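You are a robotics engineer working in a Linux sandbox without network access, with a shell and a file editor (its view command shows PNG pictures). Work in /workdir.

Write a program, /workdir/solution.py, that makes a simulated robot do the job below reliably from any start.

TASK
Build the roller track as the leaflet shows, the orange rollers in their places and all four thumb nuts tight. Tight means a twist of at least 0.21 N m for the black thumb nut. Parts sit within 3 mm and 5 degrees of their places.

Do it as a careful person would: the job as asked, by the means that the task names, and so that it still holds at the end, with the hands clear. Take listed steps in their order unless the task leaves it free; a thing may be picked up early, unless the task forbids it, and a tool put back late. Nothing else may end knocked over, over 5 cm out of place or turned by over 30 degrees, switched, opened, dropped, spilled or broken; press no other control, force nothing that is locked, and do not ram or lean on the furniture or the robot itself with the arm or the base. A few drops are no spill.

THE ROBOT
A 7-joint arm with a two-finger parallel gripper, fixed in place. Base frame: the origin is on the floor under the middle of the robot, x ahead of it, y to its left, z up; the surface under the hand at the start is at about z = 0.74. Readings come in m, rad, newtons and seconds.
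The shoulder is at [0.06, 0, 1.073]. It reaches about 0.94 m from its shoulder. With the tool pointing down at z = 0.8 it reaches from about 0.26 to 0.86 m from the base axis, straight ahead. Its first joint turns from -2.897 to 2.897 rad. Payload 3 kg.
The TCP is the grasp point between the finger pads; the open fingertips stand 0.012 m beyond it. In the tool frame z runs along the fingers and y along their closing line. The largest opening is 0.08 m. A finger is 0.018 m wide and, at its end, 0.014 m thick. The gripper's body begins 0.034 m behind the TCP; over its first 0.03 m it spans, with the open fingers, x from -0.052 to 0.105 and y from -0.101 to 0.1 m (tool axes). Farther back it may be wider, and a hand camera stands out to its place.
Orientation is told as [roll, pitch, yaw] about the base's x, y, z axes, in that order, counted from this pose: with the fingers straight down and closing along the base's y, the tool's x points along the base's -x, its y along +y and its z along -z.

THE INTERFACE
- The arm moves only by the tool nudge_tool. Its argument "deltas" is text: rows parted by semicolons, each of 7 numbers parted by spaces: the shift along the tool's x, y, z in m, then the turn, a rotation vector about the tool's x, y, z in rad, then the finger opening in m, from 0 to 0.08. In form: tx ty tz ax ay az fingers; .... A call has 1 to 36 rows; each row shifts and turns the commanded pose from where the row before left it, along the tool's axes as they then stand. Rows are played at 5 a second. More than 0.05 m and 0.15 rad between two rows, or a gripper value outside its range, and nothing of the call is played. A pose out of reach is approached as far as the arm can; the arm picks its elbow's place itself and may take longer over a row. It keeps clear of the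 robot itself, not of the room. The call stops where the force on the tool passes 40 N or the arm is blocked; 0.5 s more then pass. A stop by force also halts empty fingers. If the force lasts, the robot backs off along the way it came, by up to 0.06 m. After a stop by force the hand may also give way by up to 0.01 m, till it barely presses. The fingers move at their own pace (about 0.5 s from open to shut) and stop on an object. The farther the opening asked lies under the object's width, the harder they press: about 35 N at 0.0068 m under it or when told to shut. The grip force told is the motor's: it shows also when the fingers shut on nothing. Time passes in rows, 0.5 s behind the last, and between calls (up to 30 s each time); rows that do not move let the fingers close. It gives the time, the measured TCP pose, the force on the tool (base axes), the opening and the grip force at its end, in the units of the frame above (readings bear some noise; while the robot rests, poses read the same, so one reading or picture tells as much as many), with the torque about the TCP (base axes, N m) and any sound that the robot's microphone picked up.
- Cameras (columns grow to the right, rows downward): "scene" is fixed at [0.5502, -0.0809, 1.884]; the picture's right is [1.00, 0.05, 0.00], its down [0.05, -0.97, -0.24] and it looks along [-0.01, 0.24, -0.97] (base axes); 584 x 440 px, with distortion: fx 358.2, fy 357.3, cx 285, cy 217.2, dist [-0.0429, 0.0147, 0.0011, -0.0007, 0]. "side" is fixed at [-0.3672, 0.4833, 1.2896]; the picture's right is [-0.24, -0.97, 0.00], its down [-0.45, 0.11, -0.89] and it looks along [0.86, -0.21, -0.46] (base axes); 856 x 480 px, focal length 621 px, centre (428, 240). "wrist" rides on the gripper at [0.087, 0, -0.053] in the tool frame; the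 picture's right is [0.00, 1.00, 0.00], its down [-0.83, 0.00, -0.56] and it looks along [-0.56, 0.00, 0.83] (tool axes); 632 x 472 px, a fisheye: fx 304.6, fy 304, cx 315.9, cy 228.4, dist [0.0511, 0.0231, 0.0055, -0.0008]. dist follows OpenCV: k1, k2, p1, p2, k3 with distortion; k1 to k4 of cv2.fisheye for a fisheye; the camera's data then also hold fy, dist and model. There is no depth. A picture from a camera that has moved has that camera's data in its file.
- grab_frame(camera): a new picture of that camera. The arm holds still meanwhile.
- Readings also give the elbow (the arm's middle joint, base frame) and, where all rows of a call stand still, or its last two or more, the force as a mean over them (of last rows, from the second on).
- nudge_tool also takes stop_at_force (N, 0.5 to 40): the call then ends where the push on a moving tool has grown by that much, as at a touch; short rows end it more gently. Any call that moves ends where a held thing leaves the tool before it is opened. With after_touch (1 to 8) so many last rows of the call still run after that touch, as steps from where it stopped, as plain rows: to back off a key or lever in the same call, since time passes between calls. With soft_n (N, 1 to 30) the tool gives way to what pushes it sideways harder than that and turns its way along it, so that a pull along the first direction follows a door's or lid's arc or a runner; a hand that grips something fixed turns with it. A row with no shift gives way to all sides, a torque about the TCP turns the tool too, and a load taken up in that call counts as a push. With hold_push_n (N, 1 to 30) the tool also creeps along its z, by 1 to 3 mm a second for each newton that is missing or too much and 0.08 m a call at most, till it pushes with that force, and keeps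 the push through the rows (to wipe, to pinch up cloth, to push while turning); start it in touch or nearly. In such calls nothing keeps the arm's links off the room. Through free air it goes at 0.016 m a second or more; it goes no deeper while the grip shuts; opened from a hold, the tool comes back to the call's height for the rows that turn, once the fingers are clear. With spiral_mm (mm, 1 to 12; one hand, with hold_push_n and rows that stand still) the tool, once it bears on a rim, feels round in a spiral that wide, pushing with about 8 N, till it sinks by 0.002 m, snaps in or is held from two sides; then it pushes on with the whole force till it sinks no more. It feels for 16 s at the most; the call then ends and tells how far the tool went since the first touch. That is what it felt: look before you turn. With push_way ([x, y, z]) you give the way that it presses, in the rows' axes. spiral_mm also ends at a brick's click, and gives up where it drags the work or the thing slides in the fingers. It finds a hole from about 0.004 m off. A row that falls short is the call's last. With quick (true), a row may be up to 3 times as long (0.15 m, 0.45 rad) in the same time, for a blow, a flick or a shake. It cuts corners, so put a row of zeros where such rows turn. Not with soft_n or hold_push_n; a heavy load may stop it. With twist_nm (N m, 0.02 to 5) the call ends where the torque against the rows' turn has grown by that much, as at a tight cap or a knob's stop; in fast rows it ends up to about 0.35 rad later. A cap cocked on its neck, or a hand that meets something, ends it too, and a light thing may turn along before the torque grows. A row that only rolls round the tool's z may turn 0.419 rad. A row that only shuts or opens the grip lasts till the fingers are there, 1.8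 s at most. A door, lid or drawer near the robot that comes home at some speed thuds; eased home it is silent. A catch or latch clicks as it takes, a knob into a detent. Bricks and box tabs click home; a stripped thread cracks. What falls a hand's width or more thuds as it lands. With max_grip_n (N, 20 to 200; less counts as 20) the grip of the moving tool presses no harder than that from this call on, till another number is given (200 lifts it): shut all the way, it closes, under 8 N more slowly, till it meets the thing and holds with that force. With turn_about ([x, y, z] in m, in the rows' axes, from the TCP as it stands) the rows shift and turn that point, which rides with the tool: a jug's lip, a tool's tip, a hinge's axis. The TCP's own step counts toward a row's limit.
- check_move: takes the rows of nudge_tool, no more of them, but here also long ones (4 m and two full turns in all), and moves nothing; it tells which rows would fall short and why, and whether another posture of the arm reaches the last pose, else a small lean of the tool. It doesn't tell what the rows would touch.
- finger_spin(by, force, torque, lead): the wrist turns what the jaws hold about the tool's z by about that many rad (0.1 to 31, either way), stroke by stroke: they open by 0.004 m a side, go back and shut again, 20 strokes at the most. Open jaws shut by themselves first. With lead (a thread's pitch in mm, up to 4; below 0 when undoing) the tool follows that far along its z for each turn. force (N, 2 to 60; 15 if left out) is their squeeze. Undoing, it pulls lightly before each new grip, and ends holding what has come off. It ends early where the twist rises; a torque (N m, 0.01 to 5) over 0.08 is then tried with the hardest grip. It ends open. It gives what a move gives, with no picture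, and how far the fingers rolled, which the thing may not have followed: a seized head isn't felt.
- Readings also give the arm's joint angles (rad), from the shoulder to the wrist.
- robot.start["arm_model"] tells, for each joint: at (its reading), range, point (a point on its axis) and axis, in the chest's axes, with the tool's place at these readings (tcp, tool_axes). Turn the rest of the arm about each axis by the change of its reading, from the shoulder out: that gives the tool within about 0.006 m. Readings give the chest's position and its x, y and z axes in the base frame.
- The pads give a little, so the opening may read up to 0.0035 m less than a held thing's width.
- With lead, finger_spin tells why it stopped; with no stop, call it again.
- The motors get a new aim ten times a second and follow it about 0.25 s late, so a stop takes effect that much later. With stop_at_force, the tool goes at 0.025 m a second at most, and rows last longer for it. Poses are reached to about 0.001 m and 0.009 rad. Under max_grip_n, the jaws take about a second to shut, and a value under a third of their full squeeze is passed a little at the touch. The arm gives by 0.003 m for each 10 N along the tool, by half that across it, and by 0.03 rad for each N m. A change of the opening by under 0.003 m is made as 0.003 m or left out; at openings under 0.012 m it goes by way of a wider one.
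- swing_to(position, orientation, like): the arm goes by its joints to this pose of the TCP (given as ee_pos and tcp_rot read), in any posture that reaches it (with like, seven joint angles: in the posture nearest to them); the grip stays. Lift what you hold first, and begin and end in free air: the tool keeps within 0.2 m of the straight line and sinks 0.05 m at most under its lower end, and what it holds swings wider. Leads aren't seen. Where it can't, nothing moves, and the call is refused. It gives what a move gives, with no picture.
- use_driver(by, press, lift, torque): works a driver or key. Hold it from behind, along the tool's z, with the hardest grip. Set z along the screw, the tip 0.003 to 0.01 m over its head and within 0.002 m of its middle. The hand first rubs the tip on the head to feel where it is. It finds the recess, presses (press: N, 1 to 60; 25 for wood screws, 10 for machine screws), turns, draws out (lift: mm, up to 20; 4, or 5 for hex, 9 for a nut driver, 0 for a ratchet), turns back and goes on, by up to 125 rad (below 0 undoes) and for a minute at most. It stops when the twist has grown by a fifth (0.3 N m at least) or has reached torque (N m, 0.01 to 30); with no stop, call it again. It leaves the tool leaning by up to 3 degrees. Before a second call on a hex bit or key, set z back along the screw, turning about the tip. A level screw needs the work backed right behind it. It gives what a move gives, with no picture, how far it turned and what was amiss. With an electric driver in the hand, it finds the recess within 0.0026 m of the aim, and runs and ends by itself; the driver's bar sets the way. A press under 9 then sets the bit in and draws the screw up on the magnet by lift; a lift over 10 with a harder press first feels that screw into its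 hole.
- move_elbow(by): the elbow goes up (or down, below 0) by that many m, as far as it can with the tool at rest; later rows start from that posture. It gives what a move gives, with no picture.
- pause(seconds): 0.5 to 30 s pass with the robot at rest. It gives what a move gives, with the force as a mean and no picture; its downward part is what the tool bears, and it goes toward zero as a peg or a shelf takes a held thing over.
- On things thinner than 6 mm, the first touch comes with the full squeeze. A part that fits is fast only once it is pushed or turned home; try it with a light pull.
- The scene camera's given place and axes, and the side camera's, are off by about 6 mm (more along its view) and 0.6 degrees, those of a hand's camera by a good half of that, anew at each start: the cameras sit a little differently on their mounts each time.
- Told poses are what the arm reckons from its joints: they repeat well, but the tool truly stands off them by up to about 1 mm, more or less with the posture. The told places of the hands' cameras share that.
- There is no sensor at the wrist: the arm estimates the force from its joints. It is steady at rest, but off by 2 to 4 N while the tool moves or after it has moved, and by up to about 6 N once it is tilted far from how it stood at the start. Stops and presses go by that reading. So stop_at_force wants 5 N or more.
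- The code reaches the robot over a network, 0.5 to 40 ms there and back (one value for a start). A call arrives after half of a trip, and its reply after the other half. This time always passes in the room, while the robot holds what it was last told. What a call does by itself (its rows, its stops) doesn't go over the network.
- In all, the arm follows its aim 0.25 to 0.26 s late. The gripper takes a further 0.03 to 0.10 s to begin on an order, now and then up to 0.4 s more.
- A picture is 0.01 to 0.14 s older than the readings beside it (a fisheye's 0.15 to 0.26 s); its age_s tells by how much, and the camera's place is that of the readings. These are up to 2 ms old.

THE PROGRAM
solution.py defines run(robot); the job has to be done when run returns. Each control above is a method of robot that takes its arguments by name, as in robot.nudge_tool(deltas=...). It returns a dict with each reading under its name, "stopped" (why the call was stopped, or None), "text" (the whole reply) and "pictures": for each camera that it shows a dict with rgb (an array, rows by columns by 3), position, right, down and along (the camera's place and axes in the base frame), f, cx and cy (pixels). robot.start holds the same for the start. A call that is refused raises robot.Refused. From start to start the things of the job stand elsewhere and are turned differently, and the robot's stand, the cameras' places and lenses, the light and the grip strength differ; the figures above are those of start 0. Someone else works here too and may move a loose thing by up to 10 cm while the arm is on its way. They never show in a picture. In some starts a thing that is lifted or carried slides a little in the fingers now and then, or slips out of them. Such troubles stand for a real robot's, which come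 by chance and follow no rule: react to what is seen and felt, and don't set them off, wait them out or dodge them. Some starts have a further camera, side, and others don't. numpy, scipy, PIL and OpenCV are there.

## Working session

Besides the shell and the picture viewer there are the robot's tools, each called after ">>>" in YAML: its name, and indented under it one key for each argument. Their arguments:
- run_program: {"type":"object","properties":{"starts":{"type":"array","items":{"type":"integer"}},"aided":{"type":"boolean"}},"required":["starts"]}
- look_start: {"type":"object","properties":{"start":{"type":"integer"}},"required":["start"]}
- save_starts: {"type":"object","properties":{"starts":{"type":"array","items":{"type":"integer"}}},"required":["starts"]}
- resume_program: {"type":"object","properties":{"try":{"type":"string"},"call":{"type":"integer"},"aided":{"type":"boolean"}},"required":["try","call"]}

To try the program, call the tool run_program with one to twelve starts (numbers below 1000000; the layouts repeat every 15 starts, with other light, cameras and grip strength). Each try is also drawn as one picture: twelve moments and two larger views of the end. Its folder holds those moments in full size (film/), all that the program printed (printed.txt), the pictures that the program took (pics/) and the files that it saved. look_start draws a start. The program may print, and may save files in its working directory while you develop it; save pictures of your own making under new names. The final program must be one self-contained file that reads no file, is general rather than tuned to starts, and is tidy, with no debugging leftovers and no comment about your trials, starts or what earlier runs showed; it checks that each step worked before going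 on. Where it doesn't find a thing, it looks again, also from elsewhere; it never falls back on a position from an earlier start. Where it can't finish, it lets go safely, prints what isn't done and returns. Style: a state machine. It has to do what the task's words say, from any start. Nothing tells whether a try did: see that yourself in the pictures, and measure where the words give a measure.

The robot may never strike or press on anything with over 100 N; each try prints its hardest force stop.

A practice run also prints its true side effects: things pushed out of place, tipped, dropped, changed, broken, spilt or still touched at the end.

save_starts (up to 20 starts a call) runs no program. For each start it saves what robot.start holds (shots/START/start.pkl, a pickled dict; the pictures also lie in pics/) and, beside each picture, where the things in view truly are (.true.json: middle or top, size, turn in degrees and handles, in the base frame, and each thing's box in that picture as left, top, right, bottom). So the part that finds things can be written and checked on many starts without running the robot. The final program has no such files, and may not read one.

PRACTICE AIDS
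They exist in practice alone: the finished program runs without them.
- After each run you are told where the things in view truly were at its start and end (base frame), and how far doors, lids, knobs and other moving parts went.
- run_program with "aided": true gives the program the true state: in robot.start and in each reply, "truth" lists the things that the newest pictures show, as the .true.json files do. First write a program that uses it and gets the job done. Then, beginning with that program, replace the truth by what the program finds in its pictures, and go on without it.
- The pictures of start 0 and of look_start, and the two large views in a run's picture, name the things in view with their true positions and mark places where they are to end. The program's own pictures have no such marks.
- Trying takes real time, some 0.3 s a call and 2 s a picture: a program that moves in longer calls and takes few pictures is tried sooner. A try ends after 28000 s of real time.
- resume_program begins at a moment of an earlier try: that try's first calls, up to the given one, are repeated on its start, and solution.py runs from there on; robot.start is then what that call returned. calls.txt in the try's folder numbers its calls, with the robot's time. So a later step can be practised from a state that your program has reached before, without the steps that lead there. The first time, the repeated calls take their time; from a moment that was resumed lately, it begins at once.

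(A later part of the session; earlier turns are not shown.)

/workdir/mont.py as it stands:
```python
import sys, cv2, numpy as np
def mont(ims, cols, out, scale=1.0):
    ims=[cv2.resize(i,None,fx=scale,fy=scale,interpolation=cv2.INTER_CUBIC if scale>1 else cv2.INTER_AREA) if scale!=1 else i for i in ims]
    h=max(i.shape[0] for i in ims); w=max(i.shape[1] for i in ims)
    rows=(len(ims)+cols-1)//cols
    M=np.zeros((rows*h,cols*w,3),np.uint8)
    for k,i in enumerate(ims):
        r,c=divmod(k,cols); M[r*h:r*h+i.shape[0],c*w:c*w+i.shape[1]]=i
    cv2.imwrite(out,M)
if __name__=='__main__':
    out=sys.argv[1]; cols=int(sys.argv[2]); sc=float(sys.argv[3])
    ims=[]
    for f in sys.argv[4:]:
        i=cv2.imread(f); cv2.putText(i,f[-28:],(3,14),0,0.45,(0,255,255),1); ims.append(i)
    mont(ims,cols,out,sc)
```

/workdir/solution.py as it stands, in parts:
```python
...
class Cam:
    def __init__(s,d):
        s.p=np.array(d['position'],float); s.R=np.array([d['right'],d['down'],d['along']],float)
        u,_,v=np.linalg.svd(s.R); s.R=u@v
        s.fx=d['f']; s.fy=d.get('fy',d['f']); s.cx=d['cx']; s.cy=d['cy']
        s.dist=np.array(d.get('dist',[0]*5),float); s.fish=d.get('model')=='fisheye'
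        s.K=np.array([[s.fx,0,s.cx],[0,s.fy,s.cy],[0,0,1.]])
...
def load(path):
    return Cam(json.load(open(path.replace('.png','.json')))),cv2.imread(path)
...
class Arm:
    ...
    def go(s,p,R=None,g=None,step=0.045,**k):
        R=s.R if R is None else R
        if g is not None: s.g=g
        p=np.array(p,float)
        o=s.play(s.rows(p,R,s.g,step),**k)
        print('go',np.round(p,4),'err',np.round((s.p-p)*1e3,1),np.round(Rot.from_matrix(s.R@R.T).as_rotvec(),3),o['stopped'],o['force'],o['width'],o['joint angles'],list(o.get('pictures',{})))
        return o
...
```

View /workdir/v/a.png

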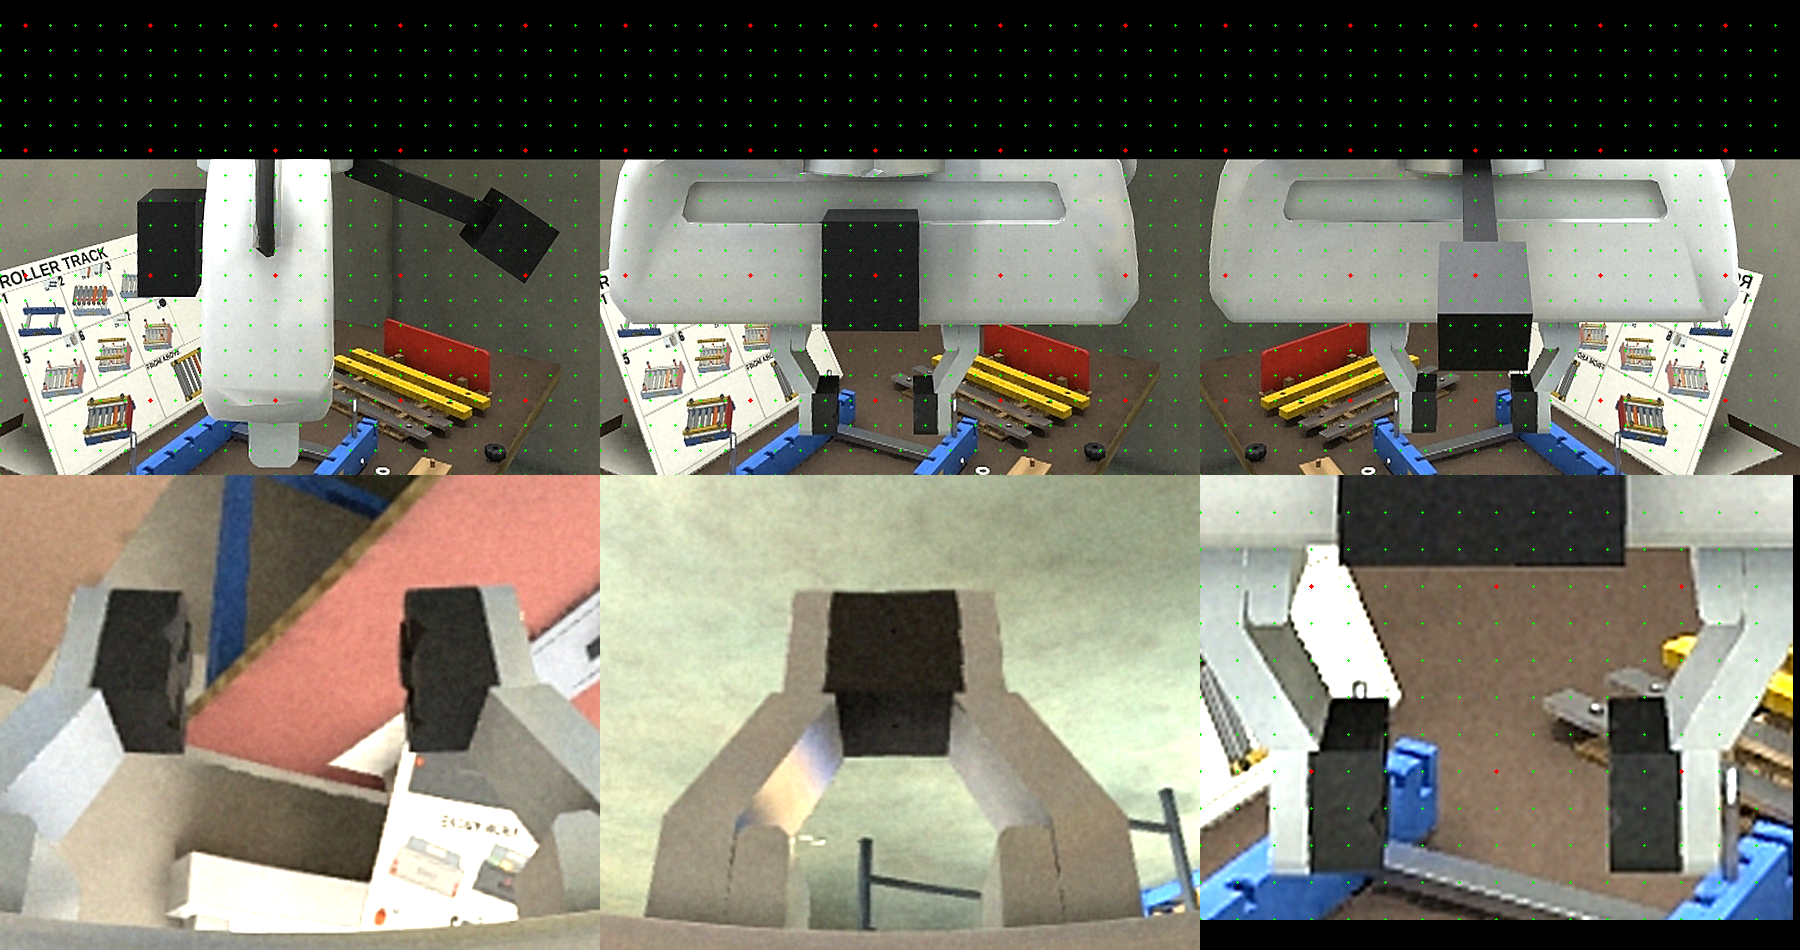

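```bash
cd /workdir
mkdir -p src; cat > src/a_geometry.py <<'E'
import copy
from dataclasses import dataclass, field

import cv2
import numpy as np
from scipy.ndimage import map_coordinates, maximum_filter
from scipy.spatial.transform import Rotation

# ------------------------------------------------------------------ geometry

X, Y, Z = np.eye(3)
DEG = np.pi / 180
FINGERS_DOWN = np.diag([-1.0, 1.0, -1.0])


def turn(vector):
    return Rotation.from_rotvec(vector).as_matrix()


def turn_of(matrix):
    return Rotation.from_matrix(matrix).as_rotvec()


def pose(place=(0, 0, 0), axes=np.eye(3)):
    result = np.eye(4)
    result[:3, :3], result[:3, 3] = axes, place
    return result


def flat_pose(place, yaw):
    return pose(place, turn(Z * yaw))


def inverse(a):
    return pose(-a[:3, :3].T @ a[:3, 3], a[:3, :3].T)


def apply(a, points):
    return np.asarray(points) @ a[:3, :3].T + a[:3, 3]


def shifted(a, step):
    return pose(a[:3, 3] + step, a[:3, :3])


def changed(a, step):
    """The pose after a shift and a turn along and about its own axes."""
    return a @ pose(step[:3], turn(step[3:6]))


def yaw_of(a):
    return np.arctan2(a[1, 0], a[0, 0])


def wrap(angle):
    return (angle + np.pi) % (2 * np.pi) - np.pi


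def heading(yaw):
    return np.array([np.cos(yaw), np.sin(yaw), 0.0])


def unit(vectors):
    return vectors / np.maximum(np.linalg.norm(vectors, axis=-1, keepdims=True), 1e-12)


def gap(a, b):
    """The level distance between two points."""
    return float(np.hypot(a[0] - b[0], a[1] - b[1]))


def hand_axes(yaw, tilt=0.0, lean=0.0):
    """Tool axes: the camera faces along yaw, tilt raises its side, lean swings the fingers to the left."""
    return turn(Z * yaw) @ turn(X * lean) @ turn(Y * tilt) @ FINGERS_DOWN


@dataclass
class Box:
    pose: np.ndarray
    half: np.ndarray

    @staticmethod
    def spanning(xs, ys, zs):
        ends = np.array([xs, ys, zs], float)
        return Box(pose(ends.mean(1)), abs(ends[:, 1] - ends[:, 0]) / 2)

    def at(self, carrier):
        return Box(carrier @ self.pose, self.half)

    def grown(self, margin):
        return Box(self.pose, self.half + margin)

    def distance(self, points):
        """Signed distances of the points from the surface."""
        over = abs(apply(inverse(self.pose), points)) - self.half
        return np.linalg.norm(np.maximum(over, 0), axis=-1) + np.minimum(over.max(-1), 0)

    def blocks(self, eye, points, beyond=1.0):
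        """Which sight lines from the eye to the points, prolonged by that factor, meet the box."""
        into = inverse(self.pose)
        start = apply(into, eye)
        way = apply(into, points) - start
        way = np.where(abs(way) < 1e-12, 1e-12, way)
        a, b = (-self.half - start) / way, (self.half - start) / way
        enter, leave = np.minimum(a, b).max(-1), np.maximum(a, b).min(-1)
        return (enter < leave) & (enter < beyond) & (leave > 0)

    def skin(self, step):
        """Points all over the surface."""
        grid = np.stack(np.meshgrid(*[np.linspace(-h, h, int(2 * h / step) + 2) for h in self.half]), -1)
        grid = grid.reshape(-1, 3)
        return apply(self.pose, grid[np.isclose(abs(grid), self.half).any(1)])


def hidden(boxes, eye, points, beyond=1.0):
    result = np.zeros(np.shape(points)[:-1], bool)
    for box in boxes:
        result |= box.blocks(eye, points, beyond)
    return result


# ------------------------------------------------------------------ the robot's build

SHOULDER = np.array([0.06, 0.0, 1.073])
FINGERTIP = 0.012
CAMERA_IN_HAND = pose([0.0866, 0.0, -0.0532], np.array([[0, -0.827, -0.5622], [1, 0, 0], [0, -0.5622, 0.827]]))
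HAND_BODY = [Box.spanning((-0.023, 0.023), (-0.102, 0.102), (-0.050, -0.034)),
             Box.spanning((-0.029, 0.029), (-0.104, 0.104), (-0.100, -0.050))]
HAND_FITTINGS = [Box.spanning((-0.053, -0.025), (-0.018, 0.018), (-0.085, -0.041)),
                 Box.spanning((0.073, 0.114), (-0.015, 0.015), (-0.087, -0.046)),
                 Box.spanning((0.025, 0.080), (-0.008, 0.008), (-0.100, -0.068)),
                 Box.spanning((-0.050, 0.050), (-0.050, 0.050), (-0.220, -0.100))]


def finger_boxes(opening):
    boxes = []
    for side in (-1, 1):
        for thick, ys, zs in ((0.009, (0.0, 0.0145), (-0.006, FINGERTIP)), (0.010, (0.006, 0.021), (-0.015, -0.004)),
                              (0.011, (0.012, 0.027), (-0.034, -0.013))):
            boxes.append(Box.spanning((-thick, thick), side * (opening / 2 + np.array(ys)), zs))
    return boxes


def reach_left(tool):
    """How much farther the arm could stretch at this pose of the tool."""
    wrist = tool[:3, 3] - 0.207 * tool[:3, 2] - SHOULDER
    along = wrist @ tool[:3, 2]
    return 0.7194 - np.hypot(np.sqrt(wrist @ wrist - along ** 2) - 0.088, along)


def bearing(place):
    """The direction from the shoulder to a place."""
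    return np.arctan2(place[1] - SHOULDER[1], place[0] - SHOULDER[0])


def wrist_turn(tool):
    """How far the hand is turned from facing away from the shoulder, counted the way its last joint can go."""
    across = tool[:3, 1]
    facing = np.arctan2(-across[0], across[1]) - bearing(tool[:3, 3] - 0.207 * tool[:3, 2])
    return wrap(facing - 0.785) + 0.785

E
cat > src/b_view.py <<'E'

# ------------------------------------------------------------------ pictures and edge fitting

BLUE = (-1.0, 0.0, 1.0)
YELLOW = (0.0, 1.0, -1.6)
RED = (1.0, -2.0, 0.0)
BRIGHT = (0.5, 0.5, 0.5)
ANY = (0.0, 0.0, 0.0)


class View:
    """A picture with its camera. For the wrist camera, mount is its true pose within its told pose."""

    def __init__(self, picture, mount=np.eye(4), opening=None):
        axes = np.array([picture["right"], picture["down"], picture["along"]], float).T
        self.told = pose(picture["position"], Rotation.from_matrix(axes).as_matrix())
        self.pose = self.told @ mount
        self.focal = np.array([picture["f"], picture.get("fy", picture["f"])], float)
        self.centre = np.array([picture["cx"], picture["cy"]], float)
        self.dist = np.array(picture.get("dist", np.zeros(5)), float)
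        self.fisheye = picture.get("model") == "fisheye"
        self.image = cv2.GaussianBlur(np.asarray(picture["rgb"], np.float32), (0, 0), 0.7)
        self.tool = None if opening is None else self.told @ inverse(CAMERA_IN_HAND)
        self.opening = opening
        self.covers = []
        if opening is not None:
            self.covers = [box.grown(0.0008).at(self.tool) for box in finger_boxes(opening)]
            self.covers += [box.grown(0.002).at(self.tool) for box in HAND_BODY]

    @property
    def eye(self):
        return self.pose[:3, 3]

    def moved(self, new_pose):
        other = copy.copy(self)
        other.pose = new_pose
        return other

    def project(self, points):
        x, y, z = np.moveaxis(apply(inverse(self.pose), points), -1, 0)
        k = self.dist
        if self.fisheye:
            radius = np.hypot(x, y) + 1e-12
            angle = np.minimum(np.arctan2(radius, z), 1.5)
            scale = angle * np.polyval([k[3], k[2], k[1], k[0], 1], angle ** 2) / radius
            a, b = x * scale, y * scale
        else:
            z = np.maximum(z, 0.6 * np.hypot(x, y) + 1e-6)
            a, b = x / z, y / z
            r2 = a * a + b * b
            scale = np.polyval([k[4], k[1], k[0], 1], r2)
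            a, b = (a * scale + 2 * k[2] * a * b + k[3] * (r2 + 2 * a * a),
                    b * scale + k[2] * (r2 + 2 * b * b) + 2 * k[3] * a * b)
        return np.stack([a, b], -1) * self.focal + self.centre

    def holds(self, pixels, border=3):
        """Which pixels lie within the picture."""
        size = np.array(self.image.shape[1::-1])
        inside = ((pixels > border) & (pixels < size - 1 - border)).all(-1)
        if self.fisheye:
            inside &= np.linalg.norm(pixels - self.centre, axis=-1) < 1.17 * self.focal[0] - border
        return inside

    def sees(self, points, covers=()):
        return self.holds(self.project(points)) & ~hidden([*self.covers, *covers], self.eye, points)

    def colours(self, pixels):
        pixels = np.asarray(pixels)
        return np.stack([map_coordinates(self.image[..., c], [pixels[..., 1], pixels[..., 0]], order=1,
                                         mode="nearest") for c in range(3)], -1)


@dataclass
class Edges:
    """Sample points on a shape's visible edges, in its own axes."""
    points: np.ndarray
    along: np.ndarray
    inward: np.ndarray
    colour: np.ndarray   # the mix of red, green and blue that is stronger on the inward side, or ANY
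    group: np.ndarray

    @staticmethod
    def line(a, b, inward, count, colour=ANY, group=0):
        a, b = np.array(a, float), np.array(b, float)
        share = (np.arange(count)[:, None] + 0.7) / (count + 0.4)
        return Edges(a + share * (b - a), np.tile(unit(b - a), (count, 1)), np.tile(inward, (count, 1)),
                     np.tile(colour, (count, 1)), np.full(count, group))

    @staticmethod
    def circle(middle, axis, radius, count, colour=ANY, group=0, side=0):
        """A rim. Inward is toward its middle or, with side, along its axis."""
        u = unit(np.cross(axis, Y))
        angle = (np.arange(count)[:, None] + 0.5) * 2 * np.pi / count
        spoke = np.cos(angle) * u + np.sin(angle) * np.cross(axis, u)
        return Edges(middle + radius * spoke, np.cross(axis, spoke), np.tile(side * axis, (count, 1)) if side else -spoke,
                     np.tile(colour, (count, 1)), np.full(count, group))

    @staticmethod
    def flanks(eye, axis, ends, radius, count, colour=ANY, groups=(0, 1)):
        """The two outlines of a cylinder about an axis through the origin."""
        toward = eye - (eye @ axis) * axis
        cosine = min(radius / max(np.linalg.norm(toward), 1e-6), 0.99)
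        lines = []
        for sign, group in zip((-1, 1), groups):
            spoke = cosine * unit(toward) + sign * np.sqrt(1 - cosine ** 2) * np.cross(axis, unit(toward))
            lines.append(Edges.line(ends[0] * axis + radius * spoke, ends[1] * axis + radius * spoke, -spoke, count,
                                    colour, group))
        return Edges.joined(lines)

    @staticmethod
    def joined(parts):
        return Edges(*[np.concatenate(values) for values in zip(*[vars(part).values() for part in parts])])

    def only(self, keep):
        return Edges(*[values[keep] for values in vars(self).values()])

    def outward(self, eye):
        """Directions across the edges and across the sight lines, pointing off the inward side."""
        across = unit(np.cross(self.points - eye, self.along))
        return across * -np.sign((across * self.inward).sum(1))[:, None]


def edges_in_view(view, outline, place, covers=()):
    """The edges that the view shows of a shape at this pose, with their pixels and outward normals."""
    eye = apply(inverse(place), view.eye)
    edges = outline(eye)
    outward = edges.outward(eye)
    margin = outward * np.linalg.norm(edges.points - eye, axis=1)[:, None] * 2 / view.focal[0]
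    keep = view.sees(apply(place, edges.points + margin), covers) & view.sees(apply(place, edges.points - margin), covers)
    edges, outward = edges.only(keep), outward[keep]
    pixels = view.project(apply(place, edges.points))
    normals = unit(view.project(apply(place, edges.points + 1e-4 * edges.along)) - pixels)[:, ::-1] * [1, -1]
    normals *= np.sign(((view.project(apply(place, edges.points + 1e-4 * outward)) - pixels) * normals).sum(1))[:, None]
    return edges, pixels, normals


def edge_strength(view, edges, pixels, normals, reach):
    """How much like its edge the picture looks across each sample point: offsets in pixels, and strengths."""
    offsets = np.arange(-reach - 1, reach + 1.01, 0.5)
    spots = pixels[:, None] + offsets[None, :, None] * normals[:, None]
    sideways = normals[:, None, ::-1] * [1, -1]
    profile = sum(view.colours(spots + k * sideways) for k in (-1, 0, 1)) / 3
    drop = profile[:, :-4] - profile[:, 4:]
    level = (profile[:, :-4] + profile[:, 4:]).mean(-1) / 2
    strength = np.where(edges.colour.any(1)[:, None], np.einsum("nsc,nc->ns", drop, edges.colour),
                        np.linalg.norm(drop, axis=-1))
    return offsets[2:-2], strength / np.sqrt(level + 20) * view.holds(spots[:, 2:-2], 1)


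@dataclass
class Matches:
    edges: Edges
    pixels: np.ndarray
    normals: np.ndarray
    weights: np.ndarray

    def misses(self, view, place):
        return ((view.project(apply(place, self.edges.points)) - self.pixels) * self.normals).sum(1)


def match_edges(view, outline, place, reach, covers=()):
    """For each visible sample point, the best edge in the picture within reach pixels of it."""
    edges, pixels, normals = edges_in_view(view, outline, place, covers)
    offsets, strength = edge_strength(view, edges, pixels, normals, reach + 0.5)
    left, middle, right = strength[:, :-2], strength[:, 1:-1], strength[:, 2:]
    peaks = np.where((middle >= left) & (middle > right), middle, 0)
    best = np.argmax(peaks * np.exp(-0.5 * (offsets[1:-1] / reach) ** 2), axis=1)
    a, b, c, height = (values[np.arange(len(best)), best] for values in (left, middle, right, peaks))
    found = offsets[1:-1][best] + np.clip(0.25 * (a - c) / np.minimum(a - 2 * b + c, -1e-9), -0.5, 0.5)
    return Matches(edges, pixels + found[:, None] * normals, normals, np.clip(height - 0.4, 0, 1))


def solve(misses, weights, start, spread, noise):
    """Robust least squares. misses(x) are in pixels, and x is held to zero with these standard deviations."""
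    x = start.copy()
    now = misses(x)
    slopes = np.stack([(misses(x + 1e-5 * step) - now) / 1e-5 for step in np.eye(len(x))], 1)
    for _ in range(6):
        rest = now + slopes @ (x - start)
        trust = weights / (1 + (rest / noise) ** 2) ** 2
        normal = slopes.T @ (slopes * trust[:, None]) + np.diag(1 / spread ** 2)
        x -= np.linalg.solve(normal, slopes.T @ (trust * rest) + x / spread ** 2)
    return x, np.sqrt(np.diag(np.linalg.inv(normal)))


@dataclass
class Fit:
    pose: np.ndarray
    doubt: np.ndarray    # standard deviations of its shifts and turns
    hits: np.ndarray     # for each sample point, how well an edge lies on it
    groups: np.ndarray

    def share(self, *groups):
        """The share of the visible sample points (of these groups) that lie on an edge."""
        hits = self.hits[np.isin(self.groups, groups)] if groups else self.hits
        return float(hits.sum() / max(len(hits), 4))


def fit_pose(views, outline, guess, spread, reaches=(6, 4, 2.5, 1.5, 1.5), covers=(), start=None):
    """Lays a shape's edges onto the pictures. It may leave the guess by spread along and about its own axes."""
    x = np.zeros(6) if start is None else np.array(start, float)
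    spread = np.maximum(spread, 1e-6)
    for reach in reaches:
        matches = [match_edges(view, outline, changed(guess, x), reach, covers) for view in views]
        weights = np.concatenate([m.weights for m in matches])

        def misses(step):
            return np.concatenate([m.misses(view, changed(guess, step)) for m, view in zip(matches, views)])

        x, doubt = solve(misses, weights, x, spread, 0.6 * reach)
    hits = np.minimum(2 * weights, 1) * (abs(misses(x)) < 1.2)
    return Fit(changed(guess, x), doubt, hits, np.concatenate([m.edges.group for m in matches]))


def search_pose(view, outline, guess, steps, covers=(), reach=40):
    """Scores many small changes of a pose (rows of steps) by the edges that they meet, group by group."""
    edges, pixels, normals = edges_in_view(view, outline, guess, covers)
    if len(pixels) < 5:
        return np.zeros(len(steps))
    offsets, strength = edge_strength(view, edges, pixels, normals, reach)
    strength = np.tanh(np.maximum(maximum_filter(strength, (1, 3)), 0) / 2.5)
    slopes = np.stack([((view.project(apply(changed(guess, 1e-4 * step), edges.points)) - pixels) * normals).sum(1)
                       for step in np.eye(6)]) / 1e-4
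    index = np.clip(np.round((steps @ slopes - offsets[0]) * 2).astype(int), 0, len(offsets) - 1)
    met = strength[np.arange(len(pixels)), index]
    weights = 1 / np.sqrt(np.bincount(edges.group)[edges.group] + 4)
    return met @ weights / weights.sum()


def step_grid(**ranges):
    """Rows of pose changes, such as x=(limit, step), for the shifts x, y, z and the turns roll, pitch, yaw."""
    axes = []
    for name in ("x", "y", "z", "roll", "pitch", "yaw"):
        limit, step = ranges.get(name, (0, 1))
        axes.append(np.arange(-round(limit / step), round(limit / step) + 1) * step)
    return np.stack(np.meshgrid(*axes), -1).reshape(-1, 6)

E
cat > src/c_shapes.py <<'E'

# ------------------------------------------------------------------ the track's frame

TABLE = 0.740
# The frame's own axes: the origin lies in the middle of its bars' top faces, x runs toward the end stop's slot.
FRAME_HEIGHT = 0.045
FRAME_END, BAR_INNER, BAR_OUTER, BAR_DEPTH = 0.161, 0.092, 0.114, 0.041
NOTCHES = -0.009 + 0.044 * np.arange(-3, 4)
SLOT = 0.149
STUDS = [np.array([x, y, 0.0]) for y in (-0.103, 0.103) for x in (-0.119, 0.101)]
STUD_TOP = 0.054
BARS = [Box.spanning((-FRAME_END, FRAME_END), (side * BAR_INNER, side * BAR_OUTER), (-BAR_DEPTH, 0)) for side in (-1, 1)]
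STUD_BOXES = [Box(pose(stud + Z * STUD_TOP / 2), np.array([0.0045, 0.0045, STUD_TOP / 2])) for stud in STUDS]
CROSS_BARS = [Box.spanning((x - 0.0125, x + 0.0125), (-BAR_INNER, BAR_INNER), (-0.041, -0.024)) for x in (-0.119, 0.101)]
LONG_EDGE, END_EDGE, NOTCH_EDGE, SLOT_EDGE = range(4)


def frame_edges():
    lines = []
    cuts = [-FRAME_END, *[x + side * 0.0043 for x in NOTCHES for side in (-1, 1)], SLOT - 0.0043]
    for s in (-1, 1):
        inner, outer = s * BAR_INNER, s * BAR_OUTER
        lines.append(Edges.line((-FRAME_END, outer, 0), (cuts[-1], outer, 0), (0, -s, -1), 50, BLUE))
        for y, way in ((inner, s), (outer, -s)):
            lines.append(Edges.line((-FRAME_END, y, -BAR_DEPTH), (FRAME_END, y, -BAR_DEPTH), (0, way, 1), 50, BLUE))
        for a, b in zip(cuts[::2], cuts[1::2]):
            lines.append(Edges.line((a, inner, 0), (b, inner, 0), (0, s, -1), 5, BLUE))
        for x, way in ((-FRAME_END, 1), (FRAME_END, -1)):
            for z, up in ((0, -1), (-BAR_DEPTH, 1)):
                lines.append(Edges.line((x, inner, z), (x, outer, z), (way, 0, up), 7, BLUE, END_EDGE))
            for y, across in ((inner, s), (outer, -s)):
                lines.append(Edges.line((x, y, -BAR_DEPTH), (x, y, 0), (way, across, 0), 10, BLUE, END_EDGE))
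        for way in (-1, 1):
            for x in NOTCHES + way * 0.0043:
                lines.append(Edges.line((x, inner, 0), (x, s * 0.104, 0), way * X, 3, (0, 0, 1), NOTCH_EDGE))
            x = SLOT + way * 0.0039
            lines.append(Edges.line((x, inner, 0), (x, outer, 0), way * X, 6, (0, 0, 1), SLOT_EDGE))
    return Edges.joined(lines)


FRAME_EDGES = frame_edges()


def frame_outline(eye):
    """The blue bars' outline, and the rims of the notch walls that face the eye."""
    edges = FRAME_EDGES
    sight = edges.points - eye
    beside = edges.outward(eye)
    outline = ~hidden(BARS, eye, edges.points + 0.0002 * beside, 9)
    outline &= ~hidden(BARS, eye, edges.points + 0.01 * np.linalg.norm(sight, axis=1)[:, None] * beside, 9)
    facing = (sight * edges.inward).sum(1) > 0.25 * abs(sight[:, 2])
    keep = np.where(edges.group < NOTCH_EDGE, outline, facing)
    return edges.only(keep & ~hidden(STUD_BOXES + CROSS_BARS, eye, edges.points - 0.002 * unit(sight)))


def calibrate(views, frame):
    """Finds the wrist camera's true mount, and the frame's pose, from pictures of the frame from several sides."""
    spread = np.r_[[0.006] * 3, [0.015] * 3, 0.05, 0.05, 0.01, 0.002, 0.002, 0.1, [0.0003] * 3 * len(views)]
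    x = np.zeros(len(spread))

    def placed(x):
        return [view.moved(shifted(changed(view.told, x[:6]), x[12 + 3 * k:15 + 3 * k])) for k, view in enumerate(views)]

    for reach in (9, 6, 4, 2.5, 1.5, 1.5):
        matches = [match_edges(view, frame_outline, changed(frame, x[6:12]), reach) for view in placed(x)]

        def misses(x):
            return np.concatenate([m.misses(view, changed(frame, x[6:12])) for m, view in zip(matches, placed(x))])

        weights = np.concatenate([m.weights for m in matches])
        x, doubt = solve(misses, weights, x, spread, 0.6 * reach)
    share = np.mean(np.minimum(2 * weights, 1) * (abs(misses(x)) < 1.2))
    return changed(np.eye(4), x[:6]), changed(frame, x[6:12]), share

E
cat > dev.py <<'E'
import sys,glob,json,pickle,os,time
sys.path.insert(0,'/workdir')
exec(''.join(open(f).read() for f in sorted(glob.glob('/workdir/src/[a-y]_*.py'))))
from mont import mont
np.set_printoptions(suppress=True,linewidth=160)
def pic(path):
    d=json.load(open(path.replace('.png','.json'))); d['rgb']=cv2.imread(path)[...,::-1]; return d
def show(view,items,scale=2,gain=1.5,crop=None,covers=()):
    im=cv2.resize(cv2.convertScaleAbs(view.image[...,::-1],alpha=gain),None,fx=scale,fy=scale,interpolation=cv2.INTER_CUBIC)
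    for outline,place in items:
        m=match_edges(view,outline,place,1.5,covers); px=view.project(apply(place,m.edges.points)); ok=(m.weights>0.2)&(abs(m.misses(view,place))<1.2)
        for p,o in zip(px,ok): cv2.circle(im,tuple(np.round(((p+.5)*scale-.5)*8).astype(int).tolist()),9,(0,255,0) if o else (0,0,255),-1,cv2.LINE_AA,3)
    if crop: im=im[int(crop[1]*scale):int(crop[3]*scale),int(crop[0]*scale):int(crop[2]*scale)]
    return im
E
python3 -c "
from dev import *
F=flat_pose([.596,.300,.785],-41*DEG)
for ns in [(48,51,53,56,58,61,63,66,68,70,73,75,77,80,82),(48,51,58,61,66,80),(48,53,61,66),(56,51,63,70,77)]:
    V=[View(pic('runs/005_start0/pics/%03d_wrist.png'%n),opening=.08) for n in ns]
    t=time.time();M,G,sh=calibrate(V,F);print(np.round(M[:3,3]*1e3,2),np.round(turn_of(M[:3,:3])*1e3,2),np.round(G[:3,3],4),np.round(turn_of(G[:3,:3]),4),sh,time.time()-t)
    if len(ns)>10: M0,G0=M,G
for n in (48,51,53,56,58,61,63,66,68,70,73,75,77,80,82,87):
    v=View(pic('runs/005_start0/pics/%03d_wrist.png'%n),M0,.08)
    f=fit_pose([v],frame_outline,G0,[.01,.01,.002,.002,.002,.05]);d=inverse(G0)@f.pose
    print(n,np.round(d[:3,3]*1e3,2),np.round(turn_of(d[:3,:3])*1e3,1),np.round(f.doubt*1e3,2),round(f.share(),2))
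mont([show(View(pic('runs/005_start0/pics/%03d_wrist.png'%n),M0,.08),[(frame_outline,G0)],1.5) for n in (66,80)],2,'v/a.png')
np.savez('cal0.npz',M=M0,G=G0)
"
```

```text
[ 1.22 -2.64 -1.37] [-1.82 -0.16  7.46] [0.5935 0.3029 0.7852] [ 0.0004 -0.0005 -0.7261] 0.983377759906662 1.4128475189208984
[ 0.83 -2.67 -0.69] [-1.38  2.31  3.67] [0.5934 0.3029 0.7847] [ 0.0003 -0.0008 -0.7216] 0.9928299830834024 0.41737890243530273
[ 1.09 -2.18 -0.51] [0.8  0.63 6.03] [0.5933 0.3029 0.7846] [-0.0001 -0.0009 -0.724 ] 0.9926778242677824 0.2575063705444336
[ 1.12 -2.57 -1.5 ] [-2.21 -0.1   9.53] [0.5934 0.3029 0.7853] [ 0.0014 -0.0005 -0.7281] 0.9832915622389307 0.33684754371643066
48 [-0.09 -0.26 -0.09] [ 0.8 -0.1  0. ] [0.18 0.09 0.19 1.39 1.49 0.63] 1.0
51 [-0.79 -0.29  0.21] [ 0.7 -0.7 -0.8] [0.27 0.13 0.2  1.71 1.54 0.96] 0.97
53 [-0.33 -0.23  0.38] [ 0.1 -1.4  2.6] [0.23 0.13 0.22 1.73 1.56 1.01] 0.98
56 [ 0.06  0.04 -0.07] [ 1.  -0.  -0.2] [0.19 0.09 0.19 1.4  1.51 0.63] 1.0
58 [0.61 0.03 0.31] [ 0.5  0.6 -0.1] [0.28 0.13 0.2  1.72 1.51 0.93] 1.0
61 [ 0.35 -0.07  0.15] [ 0.1  0.  -0.7] [0.22 0.12 0.22 1.78 1.55 0.97] 1.0
63 [ 0.48 -0.12  0.36] [ 1.   0.6 -0.4] [0.29 0.13 0.2  1.72 1.52 0.95] 0.99
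66 [-0.05  0.25  0.36] [ 1.2 -0.5  1. ] [0.25 0.13 0.25 1.79 1.73 1.04] 1.0
68 [ 0.24  0.36 -0.61] [0.  0.1 0.7] [0.21 0.09 0.39 1.99 1.77 0.9 ] 1.0
70 [ 0.04 -0.46 -0.38] [0.8 0.5 0.4] [0.12 0.12 0.13 1.45 1.17 0.57] 0.98
73 [-0.36  0.56 -0.56] [0.  0.4 0.6] [0.22 0.09 0.4  1.99 1.78 0.9 ] 0.98
75 [-0.36 -0.77 -0.31] [-0.9  1.3 -2.1] [0.14 0.11 0.14 1.44 1.14 0.59] 0.99
77 [-0.43  0.36 -0.4 ] [ 0.5 -0.8 -0.5] [0.12 0.15 0.16 0.96 1.13 0.9 ] 0.99
80 [ 0.65  0.51 -0.36] [0.4 0.4 0.4] [0.12 0.15 0.16 0.94 1.18 0.94] 0.98
82 [-0.06  0.15 -0.05] [ 0.6 -0.3  0.3] [0.18 0.08 0.19 1.36 1.5  0.61] 1.0
87 [ 0.11 -0.03  0.42] [-1.7  0.2  0.8] [0.41 0.61 0.21 1.06 1.27 3.26] 0.96
```

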